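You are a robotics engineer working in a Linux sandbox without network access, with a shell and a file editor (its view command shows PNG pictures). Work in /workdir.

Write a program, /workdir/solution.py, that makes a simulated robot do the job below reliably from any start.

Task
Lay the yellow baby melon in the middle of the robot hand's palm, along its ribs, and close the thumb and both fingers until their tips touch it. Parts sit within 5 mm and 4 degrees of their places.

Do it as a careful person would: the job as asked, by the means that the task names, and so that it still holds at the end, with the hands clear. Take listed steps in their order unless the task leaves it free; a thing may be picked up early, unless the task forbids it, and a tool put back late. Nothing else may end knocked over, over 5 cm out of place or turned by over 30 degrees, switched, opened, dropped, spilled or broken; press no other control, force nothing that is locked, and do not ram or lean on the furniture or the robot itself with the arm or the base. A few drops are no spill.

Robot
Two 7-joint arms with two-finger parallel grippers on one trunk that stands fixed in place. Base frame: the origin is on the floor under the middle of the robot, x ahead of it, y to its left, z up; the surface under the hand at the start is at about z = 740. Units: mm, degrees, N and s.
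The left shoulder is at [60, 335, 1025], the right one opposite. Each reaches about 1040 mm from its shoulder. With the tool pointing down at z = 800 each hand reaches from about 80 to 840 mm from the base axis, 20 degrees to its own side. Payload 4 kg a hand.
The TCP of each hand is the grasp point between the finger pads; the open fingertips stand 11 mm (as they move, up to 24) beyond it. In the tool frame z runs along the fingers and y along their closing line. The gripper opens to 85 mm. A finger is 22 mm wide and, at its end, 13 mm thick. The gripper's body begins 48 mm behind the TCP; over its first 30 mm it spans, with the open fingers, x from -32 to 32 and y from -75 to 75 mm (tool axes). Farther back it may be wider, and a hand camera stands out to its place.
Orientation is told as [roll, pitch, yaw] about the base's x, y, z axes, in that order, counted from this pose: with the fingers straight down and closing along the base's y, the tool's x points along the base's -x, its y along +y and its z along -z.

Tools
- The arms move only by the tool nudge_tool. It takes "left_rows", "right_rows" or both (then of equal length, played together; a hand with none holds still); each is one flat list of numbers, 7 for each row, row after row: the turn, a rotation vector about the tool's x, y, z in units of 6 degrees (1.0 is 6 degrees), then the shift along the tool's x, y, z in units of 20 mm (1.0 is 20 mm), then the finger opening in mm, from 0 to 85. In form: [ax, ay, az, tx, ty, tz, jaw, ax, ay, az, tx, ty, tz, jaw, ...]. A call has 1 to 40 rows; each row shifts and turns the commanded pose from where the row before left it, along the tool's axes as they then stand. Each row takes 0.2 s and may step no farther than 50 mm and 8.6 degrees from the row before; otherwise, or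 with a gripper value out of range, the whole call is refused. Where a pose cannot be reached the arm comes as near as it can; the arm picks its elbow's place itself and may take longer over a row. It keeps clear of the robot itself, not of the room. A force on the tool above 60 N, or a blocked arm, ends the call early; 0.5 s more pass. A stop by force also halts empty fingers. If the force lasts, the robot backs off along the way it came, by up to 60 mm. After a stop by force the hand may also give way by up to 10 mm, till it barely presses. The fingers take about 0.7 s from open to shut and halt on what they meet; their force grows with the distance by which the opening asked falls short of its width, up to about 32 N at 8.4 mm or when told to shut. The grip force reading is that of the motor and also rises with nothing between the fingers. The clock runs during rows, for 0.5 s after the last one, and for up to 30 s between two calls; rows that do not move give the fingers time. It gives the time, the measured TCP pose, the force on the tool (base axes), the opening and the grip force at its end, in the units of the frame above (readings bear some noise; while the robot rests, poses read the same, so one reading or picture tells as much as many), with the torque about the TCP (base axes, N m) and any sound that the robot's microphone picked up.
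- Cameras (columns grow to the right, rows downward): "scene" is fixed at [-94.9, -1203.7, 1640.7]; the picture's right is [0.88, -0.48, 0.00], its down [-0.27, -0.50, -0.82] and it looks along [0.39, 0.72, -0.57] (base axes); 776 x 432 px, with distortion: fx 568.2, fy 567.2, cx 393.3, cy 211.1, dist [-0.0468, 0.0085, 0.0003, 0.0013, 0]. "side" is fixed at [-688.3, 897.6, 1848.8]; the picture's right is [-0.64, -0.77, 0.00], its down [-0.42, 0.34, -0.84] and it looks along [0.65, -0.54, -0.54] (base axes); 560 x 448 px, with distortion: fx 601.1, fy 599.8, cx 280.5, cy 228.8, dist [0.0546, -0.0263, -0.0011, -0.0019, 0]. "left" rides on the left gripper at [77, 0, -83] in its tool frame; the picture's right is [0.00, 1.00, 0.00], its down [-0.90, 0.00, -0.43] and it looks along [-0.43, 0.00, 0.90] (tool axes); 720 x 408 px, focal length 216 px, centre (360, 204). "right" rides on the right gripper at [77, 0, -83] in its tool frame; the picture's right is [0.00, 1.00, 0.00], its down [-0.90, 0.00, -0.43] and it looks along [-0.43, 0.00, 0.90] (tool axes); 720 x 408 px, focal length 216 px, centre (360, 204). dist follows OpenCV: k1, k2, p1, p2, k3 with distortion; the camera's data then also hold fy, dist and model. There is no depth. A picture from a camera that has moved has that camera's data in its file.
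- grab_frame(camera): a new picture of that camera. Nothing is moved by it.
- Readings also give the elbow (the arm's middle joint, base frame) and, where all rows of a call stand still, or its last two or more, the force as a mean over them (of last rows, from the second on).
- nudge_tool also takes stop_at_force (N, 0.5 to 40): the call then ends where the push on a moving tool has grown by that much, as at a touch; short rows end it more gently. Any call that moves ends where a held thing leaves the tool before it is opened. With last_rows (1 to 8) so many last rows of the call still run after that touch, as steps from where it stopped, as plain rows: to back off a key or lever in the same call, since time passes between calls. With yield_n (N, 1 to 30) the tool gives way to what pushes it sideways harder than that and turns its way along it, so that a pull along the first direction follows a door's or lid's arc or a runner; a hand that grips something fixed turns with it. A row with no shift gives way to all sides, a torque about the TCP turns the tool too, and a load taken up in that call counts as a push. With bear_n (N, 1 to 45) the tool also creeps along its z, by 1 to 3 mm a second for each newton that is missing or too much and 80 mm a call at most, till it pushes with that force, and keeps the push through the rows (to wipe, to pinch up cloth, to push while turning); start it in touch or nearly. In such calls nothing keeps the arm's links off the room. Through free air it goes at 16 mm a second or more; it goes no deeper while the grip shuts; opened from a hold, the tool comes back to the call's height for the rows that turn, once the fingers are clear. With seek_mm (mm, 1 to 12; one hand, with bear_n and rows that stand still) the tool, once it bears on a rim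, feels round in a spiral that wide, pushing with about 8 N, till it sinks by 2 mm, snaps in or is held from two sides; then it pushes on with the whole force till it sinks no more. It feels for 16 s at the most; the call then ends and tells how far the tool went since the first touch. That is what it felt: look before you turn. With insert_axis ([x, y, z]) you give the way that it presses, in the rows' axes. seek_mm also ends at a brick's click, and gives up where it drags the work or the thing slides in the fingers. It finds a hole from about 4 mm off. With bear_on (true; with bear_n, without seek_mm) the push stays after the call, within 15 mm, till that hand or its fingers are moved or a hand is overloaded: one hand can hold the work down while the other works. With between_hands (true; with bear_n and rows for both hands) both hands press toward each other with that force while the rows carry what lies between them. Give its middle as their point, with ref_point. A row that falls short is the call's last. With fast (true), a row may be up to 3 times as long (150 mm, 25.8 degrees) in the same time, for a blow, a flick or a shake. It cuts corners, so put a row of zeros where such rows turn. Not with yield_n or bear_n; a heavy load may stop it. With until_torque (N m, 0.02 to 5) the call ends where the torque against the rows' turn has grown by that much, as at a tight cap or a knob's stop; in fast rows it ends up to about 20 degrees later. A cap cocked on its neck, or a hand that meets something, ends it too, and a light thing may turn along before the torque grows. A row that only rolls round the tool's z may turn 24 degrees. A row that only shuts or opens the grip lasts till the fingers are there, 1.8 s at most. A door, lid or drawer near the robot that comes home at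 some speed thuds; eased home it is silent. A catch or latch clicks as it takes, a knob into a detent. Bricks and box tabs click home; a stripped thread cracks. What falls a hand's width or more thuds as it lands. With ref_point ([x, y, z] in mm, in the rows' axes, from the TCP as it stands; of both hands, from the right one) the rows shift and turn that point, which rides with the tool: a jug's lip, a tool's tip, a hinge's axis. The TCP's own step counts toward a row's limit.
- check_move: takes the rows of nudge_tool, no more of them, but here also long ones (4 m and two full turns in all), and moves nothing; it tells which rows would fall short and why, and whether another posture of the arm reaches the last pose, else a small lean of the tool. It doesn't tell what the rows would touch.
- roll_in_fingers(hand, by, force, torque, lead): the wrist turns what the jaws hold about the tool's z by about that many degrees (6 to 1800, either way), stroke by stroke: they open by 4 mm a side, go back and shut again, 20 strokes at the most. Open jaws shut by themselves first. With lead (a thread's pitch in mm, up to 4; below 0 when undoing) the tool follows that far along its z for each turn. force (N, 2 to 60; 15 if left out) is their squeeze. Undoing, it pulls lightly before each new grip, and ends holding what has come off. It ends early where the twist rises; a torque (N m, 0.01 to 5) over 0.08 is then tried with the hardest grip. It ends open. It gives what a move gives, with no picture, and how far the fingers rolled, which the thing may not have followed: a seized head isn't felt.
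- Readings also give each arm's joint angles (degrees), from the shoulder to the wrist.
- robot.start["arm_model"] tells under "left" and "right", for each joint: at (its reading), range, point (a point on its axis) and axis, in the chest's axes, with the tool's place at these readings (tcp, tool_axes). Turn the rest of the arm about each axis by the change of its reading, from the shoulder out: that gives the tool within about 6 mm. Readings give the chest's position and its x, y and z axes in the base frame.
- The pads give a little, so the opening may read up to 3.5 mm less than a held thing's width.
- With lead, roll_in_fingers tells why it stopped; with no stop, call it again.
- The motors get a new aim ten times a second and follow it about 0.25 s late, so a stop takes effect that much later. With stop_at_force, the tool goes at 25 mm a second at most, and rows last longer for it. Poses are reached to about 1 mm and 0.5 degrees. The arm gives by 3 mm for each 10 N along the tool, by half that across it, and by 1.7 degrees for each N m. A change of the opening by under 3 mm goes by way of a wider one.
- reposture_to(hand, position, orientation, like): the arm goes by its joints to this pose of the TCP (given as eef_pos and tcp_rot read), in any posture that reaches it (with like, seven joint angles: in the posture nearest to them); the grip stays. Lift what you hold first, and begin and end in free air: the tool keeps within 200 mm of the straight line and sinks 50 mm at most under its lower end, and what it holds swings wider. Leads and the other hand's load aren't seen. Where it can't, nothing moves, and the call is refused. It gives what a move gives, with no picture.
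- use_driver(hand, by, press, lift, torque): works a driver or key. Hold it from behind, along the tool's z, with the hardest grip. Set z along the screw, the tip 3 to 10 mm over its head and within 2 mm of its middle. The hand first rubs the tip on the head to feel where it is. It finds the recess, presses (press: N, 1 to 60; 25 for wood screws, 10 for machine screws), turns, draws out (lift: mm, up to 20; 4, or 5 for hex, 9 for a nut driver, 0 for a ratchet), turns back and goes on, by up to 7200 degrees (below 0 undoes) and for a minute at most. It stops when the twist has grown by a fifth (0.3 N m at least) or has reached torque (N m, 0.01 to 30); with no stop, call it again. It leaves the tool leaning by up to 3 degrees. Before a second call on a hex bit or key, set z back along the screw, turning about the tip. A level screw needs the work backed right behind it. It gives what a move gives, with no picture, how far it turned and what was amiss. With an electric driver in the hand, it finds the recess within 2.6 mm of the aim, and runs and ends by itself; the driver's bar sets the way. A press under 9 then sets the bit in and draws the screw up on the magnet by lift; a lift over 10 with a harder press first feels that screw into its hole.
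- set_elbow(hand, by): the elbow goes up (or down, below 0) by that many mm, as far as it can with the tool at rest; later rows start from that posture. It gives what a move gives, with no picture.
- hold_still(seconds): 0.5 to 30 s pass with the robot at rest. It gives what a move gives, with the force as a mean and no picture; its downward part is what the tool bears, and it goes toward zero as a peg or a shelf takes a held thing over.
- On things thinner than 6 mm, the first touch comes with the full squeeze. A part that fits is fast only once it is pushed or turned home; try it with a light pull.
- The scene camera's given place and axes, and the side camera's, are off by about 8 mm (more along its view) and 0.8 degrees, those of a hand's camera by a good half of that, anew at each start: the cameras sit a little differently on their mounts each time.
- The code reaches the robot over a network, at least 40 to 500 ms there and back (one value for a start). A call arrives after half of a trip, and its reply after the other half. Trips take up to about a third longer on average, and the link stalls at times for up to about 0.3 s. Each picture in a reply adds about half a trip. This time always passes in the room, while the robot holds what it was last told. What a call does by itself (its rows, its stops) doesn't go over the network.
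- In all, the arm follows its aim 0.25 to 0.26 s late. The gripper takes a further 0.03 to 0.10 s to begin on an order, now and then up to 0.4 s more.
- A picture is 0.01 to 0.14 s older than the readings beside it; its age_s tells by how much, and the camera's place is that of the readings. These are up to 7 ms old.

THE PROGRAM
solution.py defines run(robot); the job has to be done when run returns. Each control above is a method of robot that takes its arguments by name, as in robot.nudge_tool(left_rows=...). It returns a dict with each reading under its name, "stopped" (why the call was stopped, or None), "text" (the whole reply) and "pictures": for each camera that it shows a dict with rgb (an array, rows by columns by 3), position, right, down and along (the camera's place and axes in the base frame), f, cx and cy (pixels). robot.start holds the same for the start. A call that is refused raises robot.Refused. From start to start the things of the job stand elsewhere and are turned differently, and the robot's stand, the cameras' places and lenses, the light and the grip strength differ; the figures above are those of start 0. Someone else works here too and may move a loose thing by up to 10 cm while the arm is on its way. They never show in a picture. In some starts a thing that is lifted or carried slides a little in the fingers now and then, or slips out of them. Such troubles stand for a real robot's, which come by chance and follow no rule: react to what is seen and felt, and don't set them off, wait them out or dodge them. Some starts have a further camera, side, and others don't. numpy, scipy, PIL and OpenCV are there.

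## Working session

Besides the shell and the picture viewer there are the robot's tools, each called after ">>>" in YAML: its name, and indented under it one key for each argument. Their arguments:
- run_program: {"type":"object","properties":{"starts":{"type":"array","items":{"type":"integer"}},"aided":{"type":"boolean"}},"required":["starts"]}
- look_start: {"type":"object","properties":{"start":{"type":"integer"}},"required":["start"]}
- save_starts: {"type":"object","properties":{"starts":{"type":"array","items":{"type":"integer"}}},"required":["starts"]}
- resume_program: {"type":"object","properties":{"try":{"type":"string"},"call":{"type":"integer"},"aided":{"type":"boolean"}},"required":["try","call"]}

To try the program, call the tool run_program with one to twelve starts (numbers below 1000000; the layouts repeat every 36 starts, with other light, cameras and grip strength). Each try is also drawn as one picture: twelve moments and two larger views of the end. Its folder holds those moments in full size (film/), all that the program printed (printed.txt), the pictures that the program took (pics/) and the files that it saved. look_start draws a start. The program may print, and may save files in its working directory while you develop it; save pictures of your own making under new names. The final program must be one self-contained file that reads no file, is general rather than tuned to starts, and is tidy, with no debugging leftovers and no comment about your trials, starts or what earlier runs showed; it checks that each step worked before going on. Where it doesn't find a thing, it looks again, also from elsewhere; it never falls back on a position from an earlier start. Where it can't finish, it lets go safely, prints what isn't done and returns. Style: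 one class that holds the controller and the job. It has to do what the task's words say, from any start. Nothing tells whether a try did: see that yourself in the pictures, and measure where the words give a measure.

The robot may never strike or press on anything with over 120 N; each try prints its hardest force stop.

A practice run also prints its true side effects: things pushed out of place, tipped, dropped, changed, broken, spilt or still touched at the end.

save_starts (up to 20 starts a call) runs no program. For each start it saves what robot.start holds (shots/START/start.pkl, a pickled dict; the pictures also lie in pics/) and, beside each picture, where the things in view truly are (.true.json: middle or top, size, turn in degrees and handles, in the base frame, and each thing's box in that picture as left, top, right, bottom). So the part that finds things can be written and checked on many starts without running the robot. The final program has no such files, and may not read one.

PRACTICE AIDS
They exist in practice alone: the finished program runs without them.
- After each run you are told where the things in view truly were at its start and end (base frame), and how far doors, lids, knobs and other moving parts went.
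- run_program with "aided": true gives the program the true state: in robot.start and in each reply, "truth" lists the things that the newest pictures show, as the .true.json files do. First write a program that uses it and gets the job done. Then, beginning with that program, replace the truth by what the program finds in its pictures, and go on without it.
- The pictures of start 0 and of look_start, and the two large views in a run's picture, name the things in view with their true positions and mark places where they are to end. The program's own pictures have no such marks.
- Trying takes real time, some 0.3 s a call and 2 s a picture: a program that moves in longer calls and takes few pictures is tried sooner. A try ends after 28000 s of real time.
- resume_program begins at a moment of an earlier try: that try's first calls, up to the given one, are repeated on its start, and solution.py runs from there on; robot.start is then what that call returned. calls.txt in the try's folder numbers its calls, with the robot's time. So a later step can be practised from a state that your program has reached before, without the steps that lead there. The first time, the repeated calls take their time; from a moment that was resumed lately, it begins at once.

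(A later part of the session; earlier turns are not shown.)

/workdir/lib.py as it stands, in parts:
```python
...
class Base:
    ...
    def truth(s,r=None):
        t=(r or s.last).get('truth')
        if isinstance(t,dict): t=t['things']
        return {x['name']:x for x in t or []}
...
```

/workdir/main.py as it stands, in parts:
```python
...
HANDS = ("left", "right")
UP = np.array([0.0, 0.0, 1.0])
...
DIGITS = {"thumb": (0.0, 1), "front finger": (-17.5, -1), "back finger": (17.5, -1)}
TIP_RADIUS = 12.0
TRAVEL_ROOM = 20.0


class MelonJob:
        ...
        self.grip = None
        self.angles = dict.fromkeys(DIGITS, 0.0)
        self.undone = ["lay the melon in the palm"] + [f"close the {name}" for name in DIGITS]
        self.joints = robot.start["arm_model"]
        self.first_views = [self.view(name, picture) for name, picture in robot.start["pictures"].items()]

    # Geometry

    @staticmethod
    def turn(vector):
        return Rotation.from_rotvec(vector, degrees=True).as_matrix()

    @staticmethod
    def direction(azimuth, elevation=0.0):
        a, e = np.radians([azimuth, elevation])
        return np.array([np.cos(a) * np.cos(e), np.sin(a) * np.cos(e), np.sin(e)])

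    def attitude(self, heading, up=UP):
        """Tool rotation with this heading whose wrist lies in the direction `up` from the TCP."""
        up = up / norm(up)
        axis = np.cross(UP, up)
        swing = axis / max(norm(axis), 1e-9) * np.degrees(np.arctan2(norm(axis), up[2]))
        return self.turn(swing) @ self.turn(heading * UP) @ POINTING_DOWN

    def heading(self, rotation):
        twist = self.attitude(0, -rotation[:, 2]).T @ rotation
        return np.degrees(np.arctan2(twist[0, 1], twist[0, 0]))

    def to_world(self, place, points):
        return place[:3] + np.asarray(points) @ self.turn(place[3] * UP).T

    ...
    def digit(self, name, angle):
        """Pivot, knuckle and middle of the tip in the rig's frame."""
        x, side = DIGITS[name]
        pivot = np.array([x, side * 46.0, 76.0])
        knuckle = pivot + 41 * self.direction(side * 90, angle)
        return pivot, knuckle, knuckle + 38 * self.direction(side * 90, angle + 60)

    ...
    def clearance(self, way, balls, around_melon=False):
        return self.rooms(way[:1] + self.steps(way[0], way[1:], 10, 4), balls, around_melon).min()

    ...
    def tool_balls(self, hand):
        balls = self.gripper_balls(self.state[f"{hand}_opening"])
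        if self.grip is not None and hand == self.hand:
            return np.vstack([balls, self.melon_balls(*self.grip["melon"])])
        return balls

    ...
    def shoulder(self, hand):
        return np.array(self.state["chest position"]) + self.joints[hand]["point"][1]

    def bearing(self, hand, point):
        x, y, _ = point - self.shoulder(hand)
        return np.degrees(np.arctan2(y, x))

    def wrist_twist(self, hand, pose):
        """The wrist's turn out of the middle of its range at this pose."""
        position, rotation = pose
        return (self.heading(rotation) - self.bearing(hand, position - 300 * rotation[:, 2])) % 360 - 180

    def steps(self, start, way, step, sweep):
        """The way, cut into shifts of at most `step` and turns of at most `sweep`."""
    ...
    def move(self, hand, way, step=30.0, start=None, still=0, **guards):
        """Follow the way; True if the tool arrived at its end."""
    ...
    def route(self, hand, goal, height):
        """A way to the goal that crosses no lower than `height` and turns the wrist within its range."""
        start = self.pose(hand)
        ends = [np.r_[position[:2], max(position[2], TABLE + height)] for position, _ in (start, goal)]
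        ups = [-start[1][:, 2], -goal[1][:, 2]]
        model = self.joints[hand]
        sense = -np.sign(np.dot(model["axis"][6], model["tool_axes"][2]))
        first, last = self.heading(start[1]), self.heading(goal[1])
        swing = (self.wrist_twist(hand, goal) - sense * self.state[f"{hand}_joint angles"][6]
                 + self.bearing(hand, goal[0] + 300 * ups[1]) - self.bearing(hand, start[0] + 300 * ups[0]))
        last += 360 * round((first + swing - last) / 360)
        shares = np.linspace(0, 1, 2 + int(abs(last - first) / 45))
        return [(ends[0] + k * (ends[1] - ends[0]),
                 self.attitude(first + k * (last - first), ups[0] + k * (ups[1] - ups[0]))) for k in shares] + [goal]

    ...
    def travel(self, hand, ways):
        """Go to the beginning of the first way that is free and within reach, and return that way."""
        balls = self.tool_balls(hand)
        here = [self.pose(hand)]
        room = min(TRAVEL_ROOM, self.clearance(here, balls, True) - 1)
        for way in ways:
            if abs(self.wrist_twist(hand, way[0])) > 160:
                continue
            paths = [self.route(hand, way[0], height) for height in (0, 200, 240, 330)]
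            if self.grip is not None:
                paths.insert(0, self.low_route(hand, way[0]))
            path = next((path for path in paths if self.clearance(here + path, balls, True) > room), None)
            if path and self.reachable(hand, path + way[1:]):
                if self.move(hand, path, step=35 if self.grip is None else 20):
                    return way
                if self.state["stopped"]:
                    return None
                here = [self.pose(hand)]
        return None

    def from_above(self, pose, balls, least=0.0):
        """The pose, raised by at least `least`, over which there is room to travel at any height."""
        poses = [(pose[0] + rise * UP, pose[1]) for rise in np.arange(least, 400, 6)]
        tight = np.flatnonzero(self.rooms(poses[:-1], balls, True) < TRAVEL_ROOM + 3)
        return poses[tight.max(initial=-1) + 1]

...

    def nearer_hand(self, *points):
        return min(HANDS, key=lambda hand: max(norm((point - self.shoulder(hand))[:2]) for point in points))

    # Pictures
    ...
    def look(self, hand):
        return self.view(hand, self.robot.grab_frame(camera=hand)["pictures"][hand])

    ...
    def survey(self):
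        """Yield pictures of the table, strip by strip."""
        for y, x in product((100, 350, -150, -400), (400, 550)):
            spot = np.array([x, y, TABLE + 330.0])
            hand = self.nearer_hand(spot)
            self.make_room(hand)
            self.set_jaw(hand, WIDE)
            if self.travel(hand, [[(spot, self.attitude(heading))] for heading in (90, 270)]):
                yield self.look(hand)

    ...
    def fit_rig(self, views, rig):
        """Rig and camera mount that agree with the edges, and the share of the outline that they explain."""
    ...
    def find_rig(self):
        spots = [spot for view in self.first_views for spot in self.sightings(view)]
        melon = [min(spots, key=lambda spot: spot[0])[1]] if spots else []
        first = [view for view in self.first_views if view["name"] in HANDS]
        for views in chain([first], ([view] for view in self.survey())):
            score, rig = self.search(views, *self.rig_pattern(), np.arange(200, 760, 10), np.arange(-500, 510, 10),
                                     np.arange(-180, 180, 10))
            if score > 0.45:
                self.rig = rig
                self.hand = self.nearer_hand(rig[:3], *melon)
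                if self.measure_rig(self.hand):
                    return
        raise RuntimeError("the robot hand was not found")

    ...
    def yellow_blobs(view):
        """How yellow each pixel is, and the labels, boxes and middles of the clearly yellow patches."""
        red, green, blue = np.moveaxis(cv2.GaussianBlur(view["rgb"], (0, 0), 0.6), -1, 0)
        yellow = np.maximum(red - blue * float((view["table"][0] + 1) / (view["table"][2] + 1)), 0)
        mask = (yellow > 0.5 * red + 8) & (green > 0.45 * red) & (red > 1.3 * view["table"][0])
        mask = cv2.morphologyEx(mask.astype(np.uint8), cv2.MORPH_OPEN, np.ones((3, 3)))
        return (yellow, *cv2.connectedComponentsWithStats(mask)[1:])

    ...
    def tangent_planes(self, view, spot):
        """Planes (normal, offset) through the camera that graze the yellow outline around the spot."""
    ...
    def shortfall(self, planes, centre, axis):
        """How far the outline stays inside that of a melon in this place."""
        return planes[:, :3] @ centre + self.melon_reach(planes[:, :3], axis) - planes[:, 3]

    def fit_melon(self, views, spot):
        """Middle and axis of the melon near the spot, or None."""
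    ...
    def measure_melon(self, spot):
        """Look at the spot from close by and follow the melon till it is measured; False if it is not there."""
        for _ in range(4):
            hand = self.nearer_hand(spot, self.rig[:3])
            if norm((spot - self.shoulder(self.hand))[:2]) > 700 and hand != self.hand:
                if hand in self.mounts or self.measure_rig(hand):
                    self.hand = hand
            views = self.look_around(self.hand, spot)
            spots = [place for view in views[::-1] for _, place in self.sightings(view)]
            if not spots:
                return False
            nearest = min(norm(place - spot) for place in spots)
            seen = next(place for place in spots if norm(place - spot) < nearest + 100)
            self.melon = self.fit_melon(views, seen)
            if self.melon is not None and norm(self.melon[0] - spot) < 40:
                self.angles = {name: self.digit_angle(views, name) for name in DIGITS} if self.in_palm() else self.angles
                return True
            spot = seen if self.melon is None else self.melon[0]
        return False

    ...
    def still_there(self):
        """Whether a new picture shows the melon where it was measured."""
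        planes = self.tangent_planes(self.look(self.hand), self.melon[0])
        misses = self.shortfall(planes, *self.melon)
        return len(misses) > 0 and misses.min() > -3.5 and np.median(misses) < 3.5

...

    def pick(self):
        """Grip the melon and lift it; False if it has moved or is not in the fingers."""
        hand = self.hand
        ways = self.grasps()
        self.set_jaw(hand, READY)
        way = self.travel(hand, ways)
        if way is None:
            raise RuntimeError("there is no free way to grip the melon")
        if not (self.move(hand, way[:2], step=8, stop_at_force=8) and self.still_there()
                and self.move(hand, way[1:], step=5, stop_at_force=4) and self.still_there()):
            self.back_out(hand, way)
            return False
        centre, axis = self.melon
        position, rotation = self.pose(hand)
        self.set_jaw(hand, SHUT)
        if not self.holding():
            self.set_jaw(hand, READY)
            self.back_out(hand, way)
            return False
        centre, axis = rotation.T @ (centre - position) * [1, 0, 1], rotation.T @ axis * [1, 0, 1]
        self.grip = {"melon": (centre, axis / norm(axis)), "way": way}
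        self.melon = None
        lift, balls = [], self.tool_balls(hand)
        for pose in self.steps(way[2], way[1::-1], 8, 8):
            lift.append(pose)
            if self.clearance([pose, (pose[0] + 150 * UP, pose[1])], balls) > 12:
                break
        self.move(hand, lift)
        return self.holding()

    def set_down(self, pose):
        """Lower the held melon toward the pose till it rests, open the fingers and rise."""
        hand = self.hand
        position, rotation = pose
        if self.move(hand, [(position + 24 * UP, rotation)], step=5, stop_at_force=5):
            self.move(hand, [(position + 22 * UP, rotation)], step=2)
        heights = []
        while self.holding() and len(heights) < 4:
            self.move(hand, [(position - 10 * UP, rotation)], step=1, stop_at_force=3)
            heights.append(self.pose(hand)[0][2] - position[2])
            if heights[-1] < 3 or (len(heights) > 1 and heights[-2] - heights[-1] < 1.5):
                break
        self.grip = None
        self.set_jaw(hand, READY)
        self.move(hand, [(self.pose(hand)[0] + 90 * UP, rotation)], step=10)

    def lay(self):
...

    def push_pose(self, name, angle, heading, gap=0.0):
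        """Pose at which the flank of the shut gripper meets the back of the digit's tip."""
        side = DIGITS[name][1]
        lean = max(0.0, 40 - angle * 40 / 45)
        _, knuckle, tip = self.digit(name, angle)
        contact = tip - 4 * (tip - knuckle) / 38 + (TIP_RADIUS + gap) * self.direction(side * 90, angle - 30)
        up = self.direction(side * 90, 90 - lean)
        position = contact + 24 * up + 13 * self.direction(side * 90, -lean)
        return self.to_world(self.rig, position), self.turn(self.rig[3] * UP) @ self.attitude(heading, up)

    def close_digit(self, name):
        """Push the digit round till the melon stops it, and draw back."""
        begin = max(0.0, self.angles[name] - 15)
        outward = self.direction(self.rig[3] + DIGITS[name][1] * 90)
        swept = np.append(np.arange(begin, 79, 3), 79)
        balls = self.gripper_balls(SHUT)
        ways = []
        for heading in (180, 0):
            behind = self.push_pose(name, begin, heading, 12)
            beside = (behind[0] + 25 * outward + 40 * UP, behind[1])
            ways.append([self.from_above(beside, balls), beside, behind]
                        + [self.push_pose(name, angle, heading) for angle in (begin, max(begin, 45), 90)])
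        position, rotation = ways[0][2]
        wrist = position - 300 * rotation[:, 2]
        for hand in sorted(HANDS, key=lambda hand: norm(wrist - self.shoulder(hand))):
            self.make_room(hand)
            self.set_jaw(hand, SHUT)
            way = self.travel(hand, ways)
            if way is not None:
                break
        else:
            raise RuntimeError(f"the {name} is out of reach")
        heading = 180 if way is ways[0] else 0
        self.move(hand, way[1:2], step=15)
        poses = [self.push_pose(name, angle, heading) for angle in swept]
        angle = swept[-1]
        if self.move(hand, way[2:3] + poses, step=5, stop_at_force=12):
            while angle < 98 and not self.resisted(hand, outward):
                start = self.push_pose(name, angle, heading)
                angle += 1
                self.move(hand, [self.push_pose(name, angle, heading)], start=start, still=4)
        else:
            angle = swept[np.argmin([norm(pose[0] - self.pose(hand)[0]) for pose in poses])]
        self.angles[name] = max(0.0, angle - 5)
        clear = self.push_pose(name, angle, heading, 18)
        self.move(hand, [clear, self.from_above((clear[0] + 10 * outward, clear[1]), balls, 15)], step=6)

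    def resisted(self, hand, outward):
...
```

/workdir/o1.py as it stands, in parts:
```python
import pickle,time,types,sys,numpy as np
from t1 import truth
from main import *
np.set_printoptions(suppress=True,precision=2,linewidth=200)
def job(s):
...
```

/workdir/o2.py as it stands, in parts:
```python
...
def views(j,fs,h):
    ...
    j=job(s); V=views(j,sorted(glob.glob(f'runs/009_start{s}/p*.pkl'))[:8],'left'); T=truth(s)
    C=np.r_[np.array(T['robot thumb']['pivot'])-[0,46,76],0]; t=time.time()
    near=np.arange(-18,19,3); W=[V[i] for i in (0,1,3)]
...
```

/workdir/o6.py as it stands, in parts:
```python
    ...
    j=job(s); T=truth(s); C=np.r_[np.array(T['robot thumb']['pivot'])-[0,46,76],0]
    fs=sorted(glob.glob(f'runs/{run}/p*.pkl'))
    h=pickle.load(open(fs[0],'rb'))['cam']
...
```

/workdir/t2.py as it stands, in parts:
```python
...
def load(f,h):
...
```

```bash
cd /workdir; cat > pf.sh <<'E'
awk '/close_digit/{f=1} f' runs/$1/log.txt | python -c "
import sys,re
for l in sys.stdin:
    if 'close_digit' in l or 'hold' in l or 'measure' in l or 'gap' in l: print(l.rstrip()[:200]); continue
    m=re.match(r'\s+(\d+) t (\S+) (.) (\d+) (\[.*?\]) (\[.*?\]) F (\[.*?\]) .* e \d+ (.*)\((\[.*?\]), (\S+), \S+, (\[.*?\])\)',l)
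    if m: print(m[1],m[3],m[4],m[5],m[7],m[8].strip(),m[9],m[10],m[11])
"
E
bash pf.sh 012_start41
```

```text
close_digit thumb
50 r 22 [338.9, -474.2, 1099.6] [0.1, 0.0, -1.0]  [370.0, -169.0, 851.0] 179.0 [-0.0, -0.0, -0.0]
51 l 4 [340.0, 474.9, 1099.8] [0.0, -0.8, -0.7]  [370.0, -169.0, 851.0] 179.0 [-0.0, -0.0, -0.0]
53 l 17 [369.6, 4.5, 884.6] [-0.1, -0.6, 0.3]  [370.0, -169.0, 851.0] 179.0 [-0.0, -0.0, -0.0]
54 l 1 [371.6, 5.9, 884.6] [0.4, -0.3, -0.6]  [370.0, -169.0, 851.0] 179.0 [-0.0, -0.0, -0.0]
55 l 40 [371.0, -72.1, 903.7] [-0.5, 2.4, 3.3]  [370.0, -169.0, 851.0] 179.0 [35.1, -0.0, -0.0]
56 l 15 [371.0, -121.8, 915.1] [-0.2, 1.1, 4.5]  [370.0, -169.0, 851.0] 179.0 [72.4, -0.0, -0.0]
57 l 5 [371.0, -123.4, 914.8] [0.3, 1.2, 4.0]  [370.0, -169.0, 851.0] 179.0 [73.4, -0.0, -0.0]
58 l 5 [371.1, -124.8, 914.7] [1.0, -0.2, 3.8]  [370.0, -169.0, 851.0] 179.0 [74.6, -0.0, -0.0]
59 l 5 [370.9, -126.4, 914.2] [-0.6, -1.9, 3.8]  [370.0, -169.0, 851.0] 179.0 [75.8, -0.0, -0.0]
60 l 5 [370.9, -127.2, 914.4] [-0.3, -0.3, 4.7]  [370.0, -169.0, 851.0] 179.0 [76.3, -0.0, -0.0]
61 l 5 [371.1, -128.8, 913.8] [0.4, -0.2, 4.6]  [370.0, -169.0, 851.0] 179.0 [77.6, -0.0, -0.0]
62 l 5 [371.1, -129.2, 913.7] [-0.5, 0.2, 4.9]  [370.0, -169.0, 851.0] 179.0 [77.9, -0.0, -0.0]
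63 l 5 [371.0, -130.8, 913.6] [0.3, -0.7, 4.0]  [370.0, -169.0, 851.0] 179.0 [79.1, -0.0, -0.0]
64 l 5 [370.8, -131.7, 913.1] [-0.7, -0.8, 4.3]  [370.0, -169.0, 851.0] 179.0 [79.9, -0.0, -0.0]
65 l 5 [371.0, -132.5, 913.0] [-1.3, 1.8, 5.1]  [370.0, -169.0, 851.0] 179.0 [80.3, -0.0, -0.0]
66 l 5 [371.0, -132.8, 912.7] [0.3, 2.3, 7.1]  [370.0, -170.0, 851.0] 179.0 [80.5, -0.0, -0.0]
     hold [0.1, 2.3, 7.4] [0.4, -0.2, -0.2]
68 l 7 [371.0, -113.8, 937.6] [-0.4, 0.8, -0.4]  [370.0, -170.0, 851.0] 179.0 [77.9, -0.0, -0.0]
close_digit front finger
70 l 20 [341.6, 474.4, 1099.9] [0.8, -1.0, -0.6]  [370.0, -170.0, 851.0] 179.0 [77.9, -0.0, -0.0]
71 r 4 [339.4, -474.6, 1099.7] [-0.2, 0.1, 0.7]  [370.0, -170.0, 851.0] 179.0 [77.9, -0.0, -0.0]
73 r 10 [353.8, -343.7, 885.8] [0.5, 0.7, 0.5]  [370.0, -170.0, 851.0] 179.0 [77.9, -0.0, -0.0]
74 r 1 [353.3, -345.8, 884.9] [0.4, 1.0, 0.3]  [370.0, -170.0, 851.0] 179.0 [77.9, -0.0, -0.0]
75 r 40 [354.0, -268.1, 902.9] [0.4, -1.5, -0.1]  [370.0, -170.0, 851.0] 179.0 [77.9, 34.8, -0.0]
76 r 15 [353.6, -218.7, 913.8] [-1.3, 0.1, 5.3]  [370.0, -170.0, 851.0] 179.0 [77.9, 71.9, -0.0]
77 r 5 [353.6, -217.8, 913.5] [-0.1, 0.3, 4.2]  [370.0, -170.0, 851.0] 179.0 [77.9, 72.5, -0.0]
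78 r 5 [353.6, -216.0, 913.4] [-0.7, -0.2, 4.7]  [370.0, -170.0, 851.0] 179.0 [77.9, 73.8, -0.0]
79 r 5 [353.7, -215.1, 913.2] [-0.6, 0.2, 4.4]  [370.0, -170.0, 851.0] 179.0 [77.9, 74.8, -0.0]
80 r 5 [353.5, -214.0, 913.1] [-0.9, 0.4, 3.5]  [370.0, -170.0, 851.0] 179.0 [77.9, 75.6, -0.0]
81 r 5 [353.8, -212.4, 912.7] [-1.1, 0.0, 3.1]  [370.0, -170.0, 851.0] 179.0 [77.9, 76.8, -0.0]
82 r 5 [353.8, -211.2, 912.7] [-1.4, -0.3, 4.6]  [370.0, -170.0, 851.0] 179.0 [77.9, 77.9, -0.0]
83 r 5 [353.8, -210.0, 912.1] [-1.0, -0.5, 3.1]  [370.0, -170.0, 851.0] 179.0 [77.9, 78.9, -0.0]
84 r 5 [353.8, -209.2, 911.9] [-1.1, 0.8, 4.3]  [370.0, -170.0, 851.0] 179.0 [77.9, 79.9, -0.0]
85 r 5 [353.8, -207.5, 911.0] [-1.9, -0.6, 3.4]  [370.0, -170.0, 851.0] 179.0 [77.9, 81.2, -0.0]
86 r 5 [353.9, -207.1, 910.7] [-0.3, -0.9, 4.3]  [370.0, -169.0, 851.0] 179.0 [77.9, 81.6, -0.0]
87 r 5 [354.2, -206.4, 910.8] [-0.5, -2.9, 4.1]  [370.0, -169.0, 851.0] 179.0 [77.9, 81.9, -0.0]
     hold [-0.4, 1.0, 0.2] [-1.5, -3.3, 4.8]
89 r 7 [353.0, -225.0, 939.0] [-0.7, 0.8, -0.3]  [370.0, -169.0, 851.0] 179.0 [77.9, 82.1, -0.0]
close_digit back finger
91 r 7 [388.0, -345.9, 885.0] [-0.1, 1.0, 1.2]  [370.0, -169.0, 851.0] 179.0 [77.9, 82.1, -0.0]
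92 r 1 [387.7, -345.0, 883.9] [-0.2, 0.3, -0.3]  [370.0, -169.0, 851.0] 179.0 [77.9, 82.1, -0.0]
93 r 40 [387.9, -266.8, 903.5] [-0.6, -0.9, 0.9]  [370.0, -169.0, 851.0] 179.0 [77.9, 82.1, 35.8]
94 r 15 [388.3, -218.5, 914.3] [-1.2, -0.4, 3.4]  [370.0, -169.0, 851.0] 179.0 [77.9, 82.1, 71.6]
95 r 5 [388.2, -217.2, 914.1] [0.2, -0.9, 2.5]  [370.0, -169.0, 851.0] 179.0 [77.9, 82.1, 72.7]
96 r 5 [388.0, -216.3, 914.1] [-0.5, -1.0, 3.2]  [370.0, -169.0, 851.0] 179.0 [77.9, 82.1, 73.4]
97 r 5 [388.2, -214.9, 913.7] [1.1, -0.2, 2.4]  [370.0, -169.0, 851.0] 179.0 [77.9, 82.1, 74.5]
98 r 5 [388.1, -214.2, 913.6] [0.4, -0.3, 2.7]  [370.0, -169.0, 851.0] 179.0 [77.9, 82.1, 75.0]
99 r 5 [388.0, -212.4, 913.0] [-1.0, 0.3, 3.2]  [370.0, -169.0, 851.0] 179.0 [77.9, 82.1, 76.4]
100 r 5 [388.1, -210.6, 913.0] [-0.9, 0.1, 4.5]  [370.0, -169.0, 851.0] 179.0 [77.9, 82.1, 77.8]
101 r 5 [388.2, -210.0, 912.8] [0.3, -0.3, 3.5]  [370.0, -169.0, 851.0] 179.0 [77.9, 82.1, 78.3]
102 r 5 [388.2, -208.5, 912.1] [-0.3, 0.5, 3.8]  [370.0, -169.0, 851.0] 179.0 [77.9, 82.1, 79.5]
103 r 5 [388.2, -207.2, 912.3] [-1.2, -0.4, 4.4]  [370.0, -169.0, 851.0] 179.0 [77.9, 82.1, 80.5]
104 r 5 [388.3, -206.1, 911.6] [-0.9, 0.7, 4.9]  [370.0, -169.0, 851.0] 179.0 [77.9, 82.1, 81.5]
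105 r 5 [388.3, -205.6, 911.4] [-0.4, -0.5, 6.0]  [370.0, -168.0, 851.0] 179.0 [77.9, 82.0, 82.0]
106 r 5 [388.1, -205.3, 911.3] [-0.4, -3.7, 4.8]  [370.0, -168.0, 851.0] 179.0 [77.9, 82.0, 82.1]
     hold [0.0, -1.2, -1.1] [-0.1, -2.3, 5.1]
108 r 7 [388.5, -222.2, 937.8] [-0.9, 0.1, -0.4]  [370.0, -168.0, 851.0] 180.0 [77.9, 82.0, 82.1]
109 r 4 [388.4, -222.2, 937.7] [0.2, 0.9, -0.5]  [370.0, -168.0, 851.0] 180.0 [77.9, 82.0, 82.1]
111 r 10 [362.1, -210.0, 997.1] [0.0, 0.2, 0.2]  [370.0, -168.0, 851.0] 180.0 [77.9, 82.0, 82.1]
114 r 14 [316.2, -199.2, 988.7] [0.6, 0.0, 0.5]  [370.0, -168.0, 851.0] 180.0 [77.9, 82.0, 82.1]
117 r 14 [333.2, -153.5, 996.1] [0.8, -0.4, 0.6]  [370.0, -168.0, 851.0] 180.0 [77.9, 82.0, 82.1]
measure_melon -> (True, (array([ 370.7, -168.6,  850.7]), 179.3, 0.0), array([ -0.1,   1.5, 109.5]), [78.0, 83.5, 83.0])
gap -> 2.0
gap -> -0.8
gap -> -0.4
120 r 22 [338.5, -473.8, 1099.5] [0.5, -1.1, -1.4]  [370.0, -168.0, 851.0] 180.0 [77.9, 82.0, 82.1]
```

```bash
cd /workdir; python - <<'E'
import pickle,cv2,numpy as np
ims=[]
for f,box in (('runs/011_start49/p07.pkl',(380,190,720,340)),('runs/012_start41/p12.pkl',(260,90,470,260)),('runs/012_start41/p14.pkl',(260,90,470,260)),('runs/012_start41/p13.pkl',(260,90,470,260))):
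    i=pickle.load(open(f,'rb'))['rgb'][box[1]:box[3],box[0]:box[2],::-1]
    i=(255*(i/255.)**0.6).astype(np.uint8)
    ims.append(cv2.resize(i,(700,int(700*i.shape[0]/i.shape[1])),interpolation=cv2.INTER_CUBIC))
H=max(i.shape[0] for i in ims)
ims=[np.pad(i,((0,H-i.shape[0]),(0,0),(0,0))) for i in ims]
cv2.imwrite('v/b.png',np.vstack([np.hstack(ims[:2]),np.hstack(ims[2:])]))
d=pickle.load(open('shots/0/start.pkl','rb'))['arm_model']['left']
for k,v in d.items(): print(k,v)
E
ls runs/008_start0/pics runs/007_start0/pics | head -30
```

```text
at [1.89, 8.68, -20.12, 87.06, 2.99, 84.78, 157.94]
range [[-175.0, 175.0], [-126.0, 126.0], [-175.0, 175.0], [2.0, 145.0], [-175.0, 175.0], [-117.0, 117.0], [-175.0, 175.0]]
point [[60.0, 330.0, -128.4], [60.2, 335.4, 0.0], [92.1, 340.7, 208.0], [121.5, 333.7, 416.3], [311.5, 249.8, 397.7], [409.2, 210.0, 388.0], [409.1, 209.9, 220.6]]
axis [[0.0, 0.0, -1.0], [0.033, 0.9995, 0.0], [0.1509, -0.005, 0.9885], [0.3709, 0.9272, -0.0519], [0.9229, -0.3742, -0.0909], [0.3758, 0.9267, 0.0001], [0.0001, 0.0, -1.0]]
slides [False, False, False, False, False, False, False]
tcp [409.1, 209.9, 78.5]
tool_axes [[-1.0, 0.0003, -0.0001], [0.0003, 1.0, 0.0], [0.0001, 0.0, -1.0]]
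runs/007_start0/pics:
027_left.json
027_left.png
029_left.json
029_left.png
032_left.json
032_left.png
039_left.json
039_left.png
044_left.json
044_left.png
049_left.json
049_left.png
056_left.json
056_left.png
058_left.json
058_left.png
061_left.json
061_left.png

runs/008_start0/pics:
028_left.json
028_left.png
030_left.json
030_left.png
045_left.json
045_left.png
049_left.json
049_left.png
051_right.json
```

View /workdir/v/a.png

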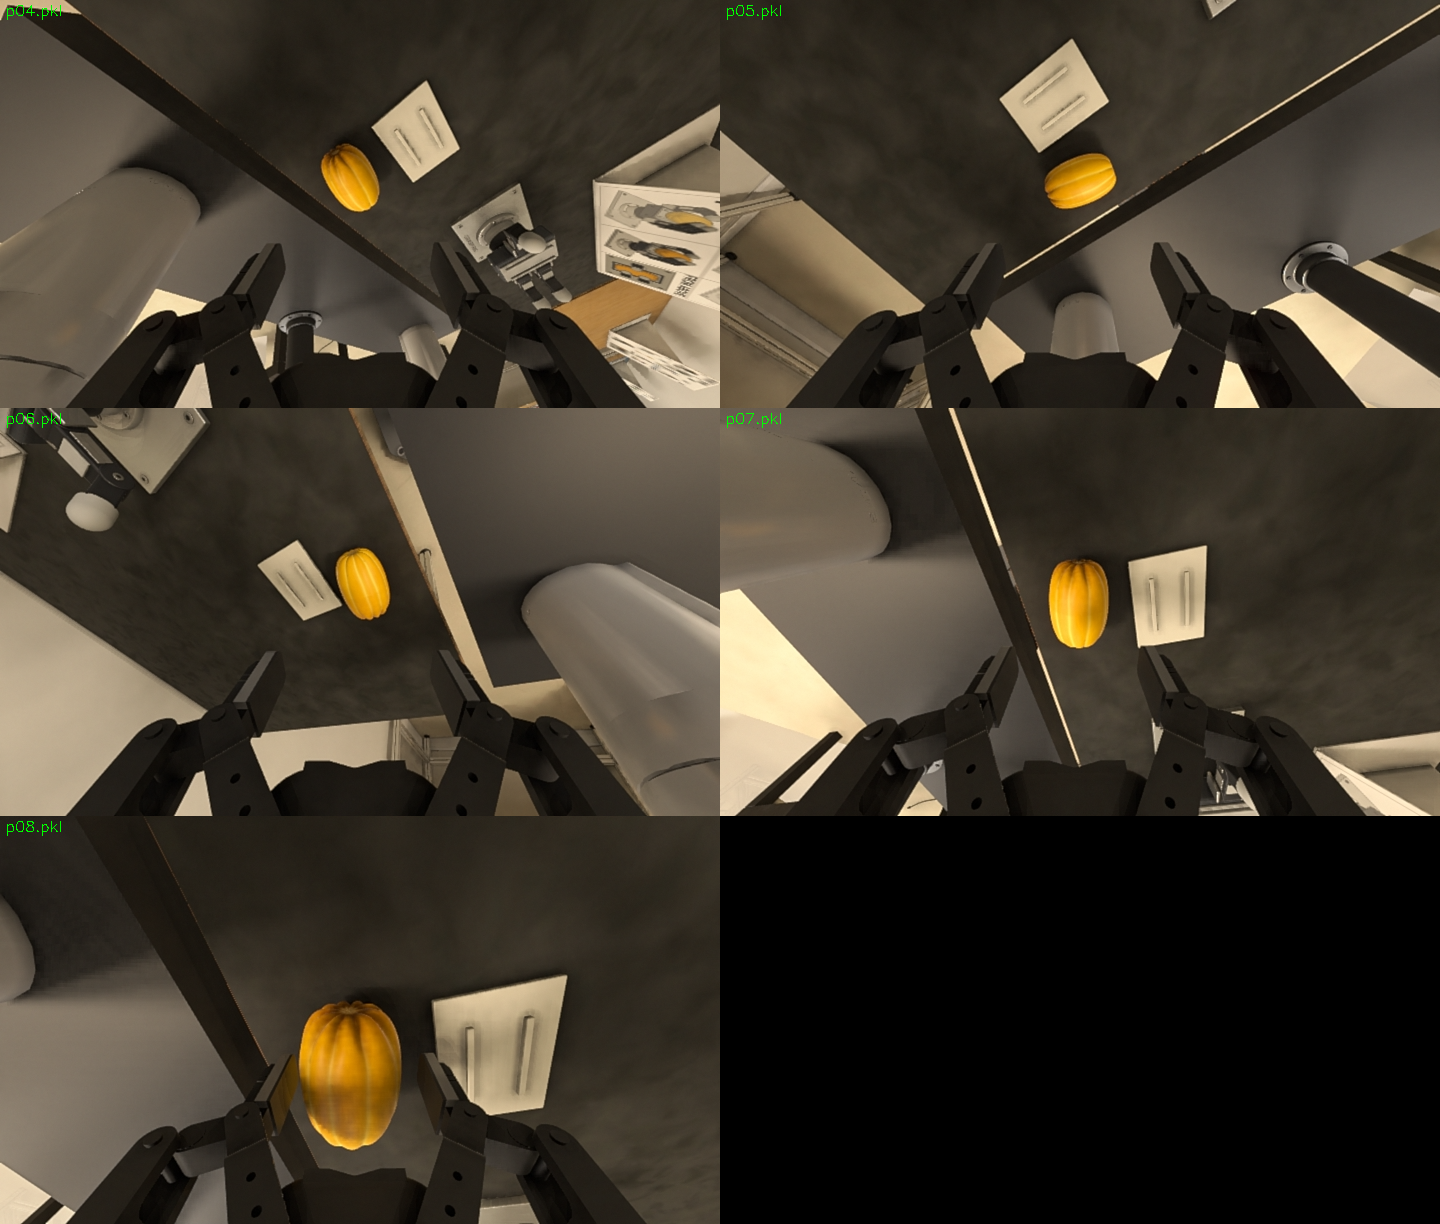

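View /workdir/v/b.png

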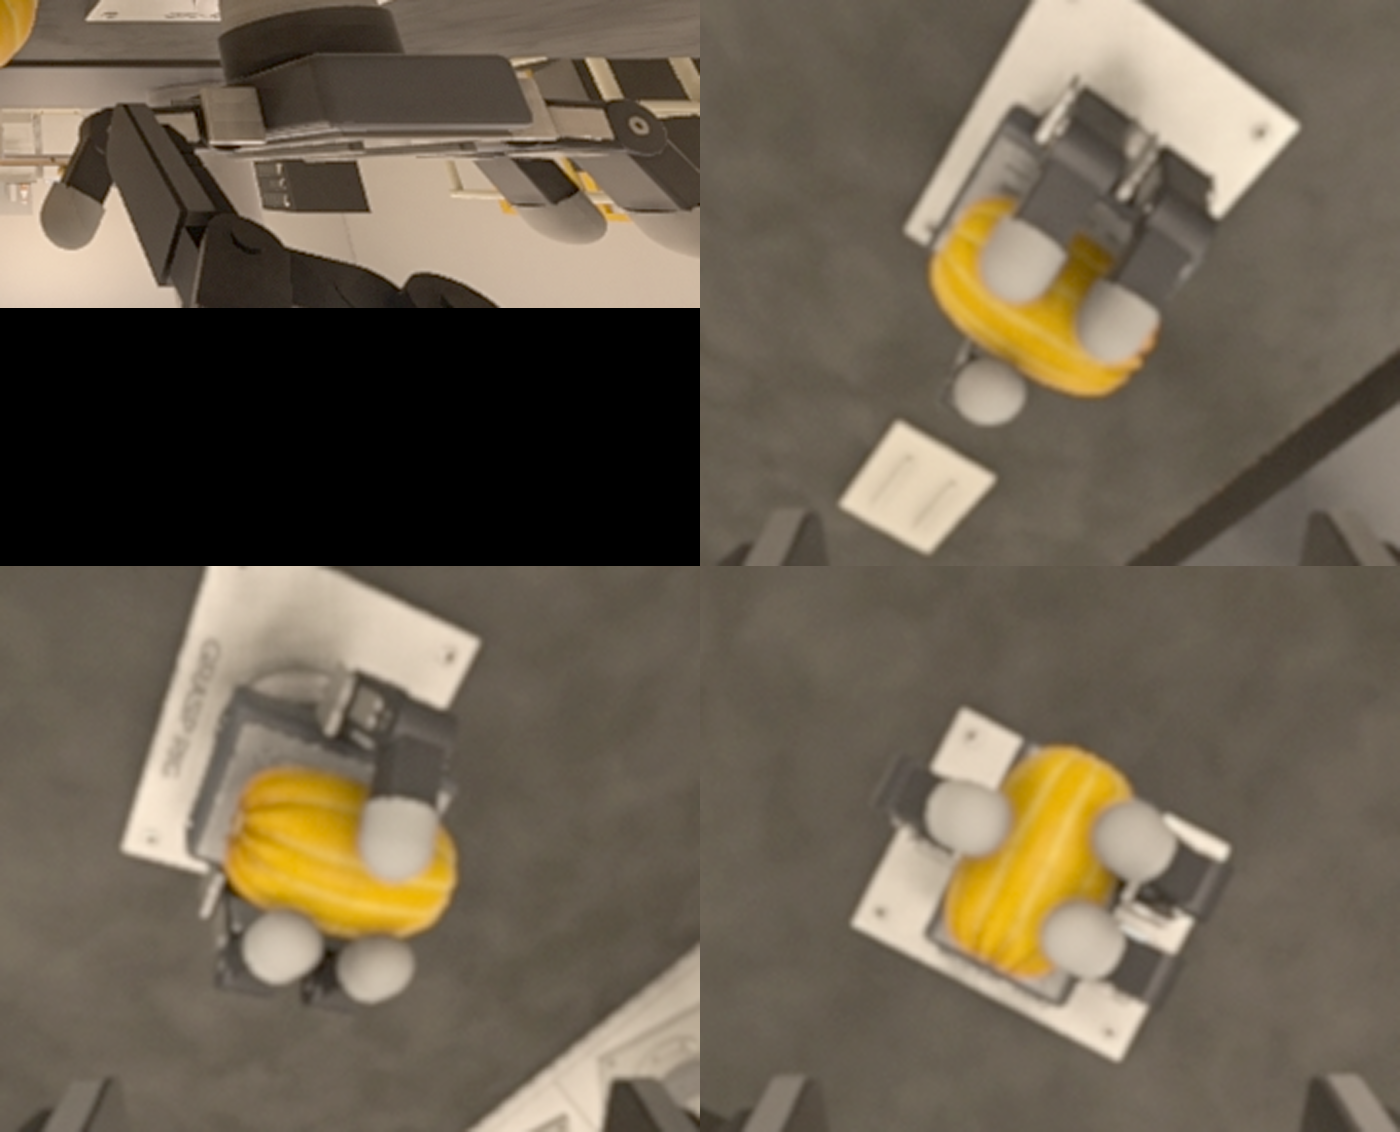

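```bash
cd /workdir; cat > ed.py <<'E'
s=open('main.py').read()
def rep(a,b):
    global s
    assert s.count(a)==1,(s.count(a),a)
    s=s.replace(a,b)
def between(a,b,new):
    global s
    assert s.count(a)==1,(s.count(a),a)
    i=s.index(a); k=s.index(b,i)
    s=s[:i]+new+s[k:]
def save():
    open('main.py','w').write(s)
    open('solution.py','w').write(s+open('dev.py').read())
E
python - <<'E'
from ed import *
between("    def push_pose","    def close_digit",'''    def push_pose(self, name, angle, heading, gap=0.0):
        """Pose at which the shut gripper's end meets the back of the digit's tip.

        Toward the end the contact creeps outward along the tip, so that friction cannot wedge it.
        """
        side = DIGITS[name][1]
        lean = max(0.0, 40 - angle * 40 / 45)
        along = np.interp(angle, (62, 90), (33, 41)) * self.direction(side * 90, angle + 60)
        contact = self.digit(name, angle)[1] + along + (TIP_RADIUS + gap) * self.direction(side * 90, angle - 30)
        up = self.direction(side * 90, 90 - lean)
        position = contact + 22 * up + 8 * self.direction(side * 90, -lean)
        return self.to_world(self.rig, position), self.turn(self.rig[3] * UP) @ self.attitude(heading, up)

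''')
rep("swept = np.append(np.arange(begin, 79, 3), 79)","swept = np.append(np.arange(begin, 74, 3), 74)")
rep("behind = self.push_pose(name, begin, heading, 12)","behind = self.push_pose(name, begin, heading, 15)")
rep("while angle < 98 and","while angle < 92 and")
rep('''        self.angles[name] = max(0.0, angle - 5)
        clear = self.push_pose(name, angle, heading, 18)
        self.move(hand, [clear, self.from_above((clear[0] + 10 * outward, clear[1]), balls, 15)], step=6)
''','''        self.angles[name] = angle
        position, rotation = self.pose(hand)
        clear = position - 14 * rotation[:, 2]
        self.move(hand, [(clear, rotation), self.from_above((clear + 15 * outward, rotation), balls, 10)], step=6)
''')
rep('''        lift, balls = [], self.tool_balls(hand)
        for pose in self.steps(way[2], way[1::-1], 8, 8):
            lift.append(pose)
            if self.clearance([pose, (pose[0] + 150 * UP, pose[1])], balls) > 12:
                break
        self.move(hand, lift)
''','''        self.move(hand, self.way_out(hand, way))
''')
rep('''    def pick(self):''','''    def way_out(self, hand, way):
        """The way back from the end of this one, as far as the first pose with room around and above it."""
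        poses, balls = [], self.tool_balls(hand)
        for pose in self.steps(way[-1], way[-2::-1], 8, 8):
            poses.append(pose)
            if self.from_above(pose, balls)[0][2] <= pose[0][2]:
                break
        return poses

    def pick(self):''')
rep('''rest, open''','''rest, open''') if False else None
rep('''        """Lower the held melon toward the pose till it rests, open the fingers and rise."""''','''        """Lower the held melon toward the pose till it rests, open the fingers and draw back along them."""''')
rep('''        self.move(hand, [(self.pose(hand)[0] + 90 * UP, rotation)], step=10)
''','''        self.move(hand, [(self.pose(hand)[0] - 90 * rotation[:, 2], rotation)], step=10)
''')
rep('''    def wrist_twist(self, hand, pose):
        """The wrist's turn out of the middle of its range at this pose."""
        position, rotation = pose
        return (self.heading(rotation) - self.bearing(hand, position - 300 * rotation[:, 2])) % 360 - 180
''','''    @staticmethod
    def wrist(pose):
        return pose[0] - WRIST_TO_TCP * pose[1][:, 2]

    def wrist_twist(self, hand, pose):
        """The wrist's turn out of the middle of its range at this pose."""
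        return (self.heading(pose[1]) - self.bearing(hand, self.wrist(pose))) % 360 - 180

    def stretch(self, hand, pose):
        """The distance from shoulder to wrist at this pose."""
        return norm(self.wrist(pose) - self.shoulder(hand))
''')
rep("TRAVEL_ROOM = 20.0\n","TRAVEL_ROOM = 20.0\nWRIST_TO_TCP = 310.0\n")
rep('''self.bearing(hand, goal[0] + 300 * ups[1]) - self.bearing(hand, start[0] + 300 * ups[0]))''','''self.bearing(hand, self.wrist(goal)) - self.bearing(hand, self.wrist(start)))''')
rep('''            if abs(self.wrist_twist(hand, way[0])) > 160:
''','''            if abs(self.wrist_twist(hand, way[0])) > 160 or min(self.stretch(hand, pose) for pose in way) < 280:
''')
rep('''    def nearer_hand(self, *points):
        return min(HANDS, key=lambda hand: max(norm((point - self.shoulder(hand))[:2]) for point in points))
''','''    def strain(self, hand, *points):
        """How far the worst of the points is from the distance at which this arm works best."""
        return max(abs(norm((point - self.shoulder(hand))[:2]) - 470) for point in points)

    def better_hand(self, *points):
        return min(HANDS, key=lambda hand: self.strain(hand, *points))
''')
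rep("hand = self.nearer_hand(spot)\n","hand = self.better_hand(spot)\n")
rep("self.hand = self.nearer_hand(rig[:3], *melon)","self.hand = self.better_hand(rig[:3], *melon)")
rep('''            hand = self.nearer_hand(spot, self.rig[:3])
            if norm((spot - self.shoulder(self.hand))[:2]) > 700 and hand != self.hand:
''','''            hand = self.better_hand(spot, self.rig[:3])
            if self.strain(self.hand, spot) > 200 and hand != self.hand:
''')
rep('''        position, rotation = ways[0][2]
        wrist = position - 300 * rotation[:, 2]
        for hand in sorted(HANDS, key=lambda hand: norm(wrist - self.shoulder(hand))):
''','''        for hand in sorted(HANDS, key=lambda hand: self.stretch(hand, ways[0][2])):
''')
save()
E
python - <<'E'
import sys; sys.path.insert(0,'/workdir')
import os; os.chdir('/workdir')
from o2 import *
run='012_start43'; j=job(7); T=truth(7); C=np.r_[np.array(T['robot thumb']['pivot'])-[0,46,76],0]
fs=sorted(glob.glob(f'runs/{run}/p*.pkl')); h='left'
j.rig,j.mounts[h],_=j.fit_rig(views(j,fs[:3],h),C)
c,a=j.fit_melon(views(j,fs[3:6],h),np.array([251,206,767.]))
v=views(j,[fs[7]],h)[0]
print(j.shortfall(j.tangent_planes(v,c),c,a).round(1))
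y,l,b,m=j.yellow_blobs(v); print(b)
cv2.imwrite('v/b.png',cv2.resize(np.hstack([v['rgb'][150:360,240:480,::-1],np.repeat((l[150:360,240:480,None]>0)*255,3,2)]).astype(np.uint8),None,fx=3,fy=3))
E
```

```text
[  1.4   1.6   2.7   2.7   2.7   2.6   2.6   2.9   2.5   2.4   2.6   2.4   2.2  -0.6  -4.8  -8.2 -10.5 -11.2  -9.6  -7.   -3.2  -0.7  -1.1  -1.1  -1.2  -1.3  -0.9  -1.1  -1.1  -1.1  -0.9  -0.2   0.4
   0.8   1.2   1.6]
[[     0      0    720    408 281220]
 [   278    185    123    147  12540]]
```

View /workdir/v/b.png

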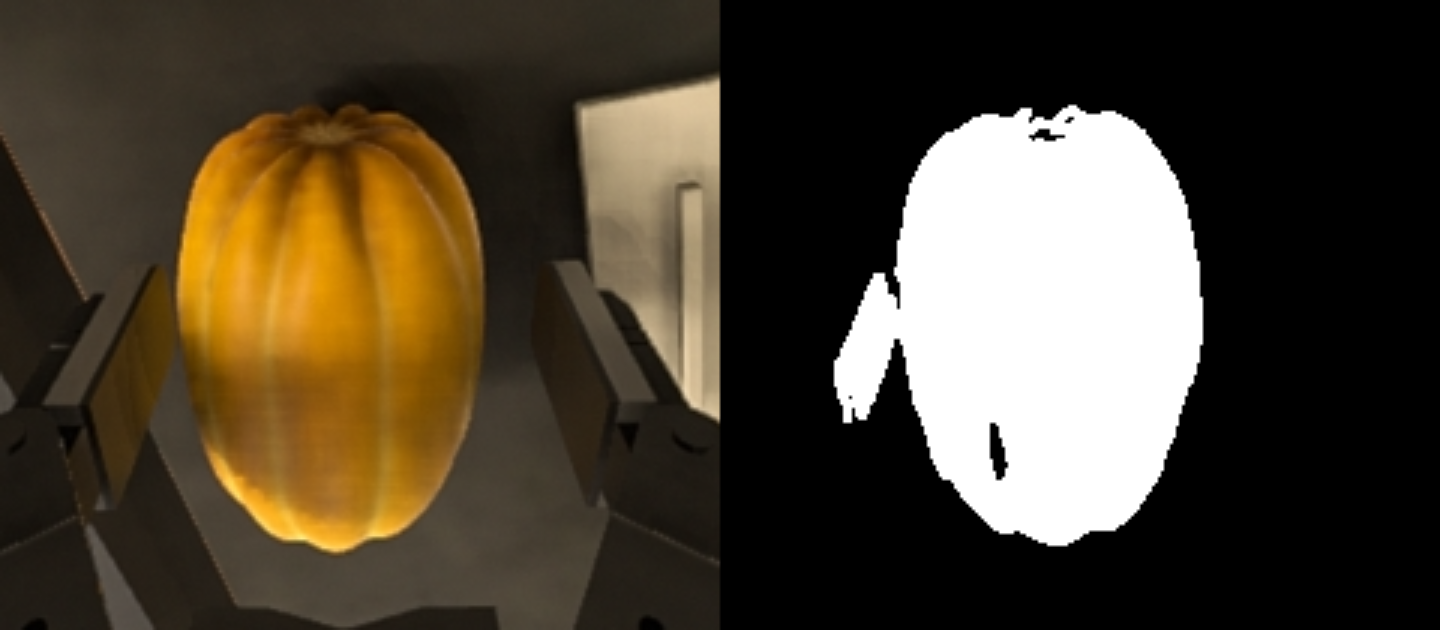

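```bash
cd /workdir; python - <<'E'
from ed import *
between("    def still_there","    def in_palm",'''    def still_there(self):
        """Whether a new picture shows the melon where it was measured: a shift shows on two opposite sides."""
        misses = self.shortfall(self.tangent_planes(self.look(self.hand), self.melon[0]), *self.melon)
        if len(misses) == 0:
            return False
        return np.minimum(-misses, np.roll(misses, len(misses) // 2)).max() < 3.5 and abs(np.median(misses)) < 3.5

''')
save()
E
```

```text
(no output)
```

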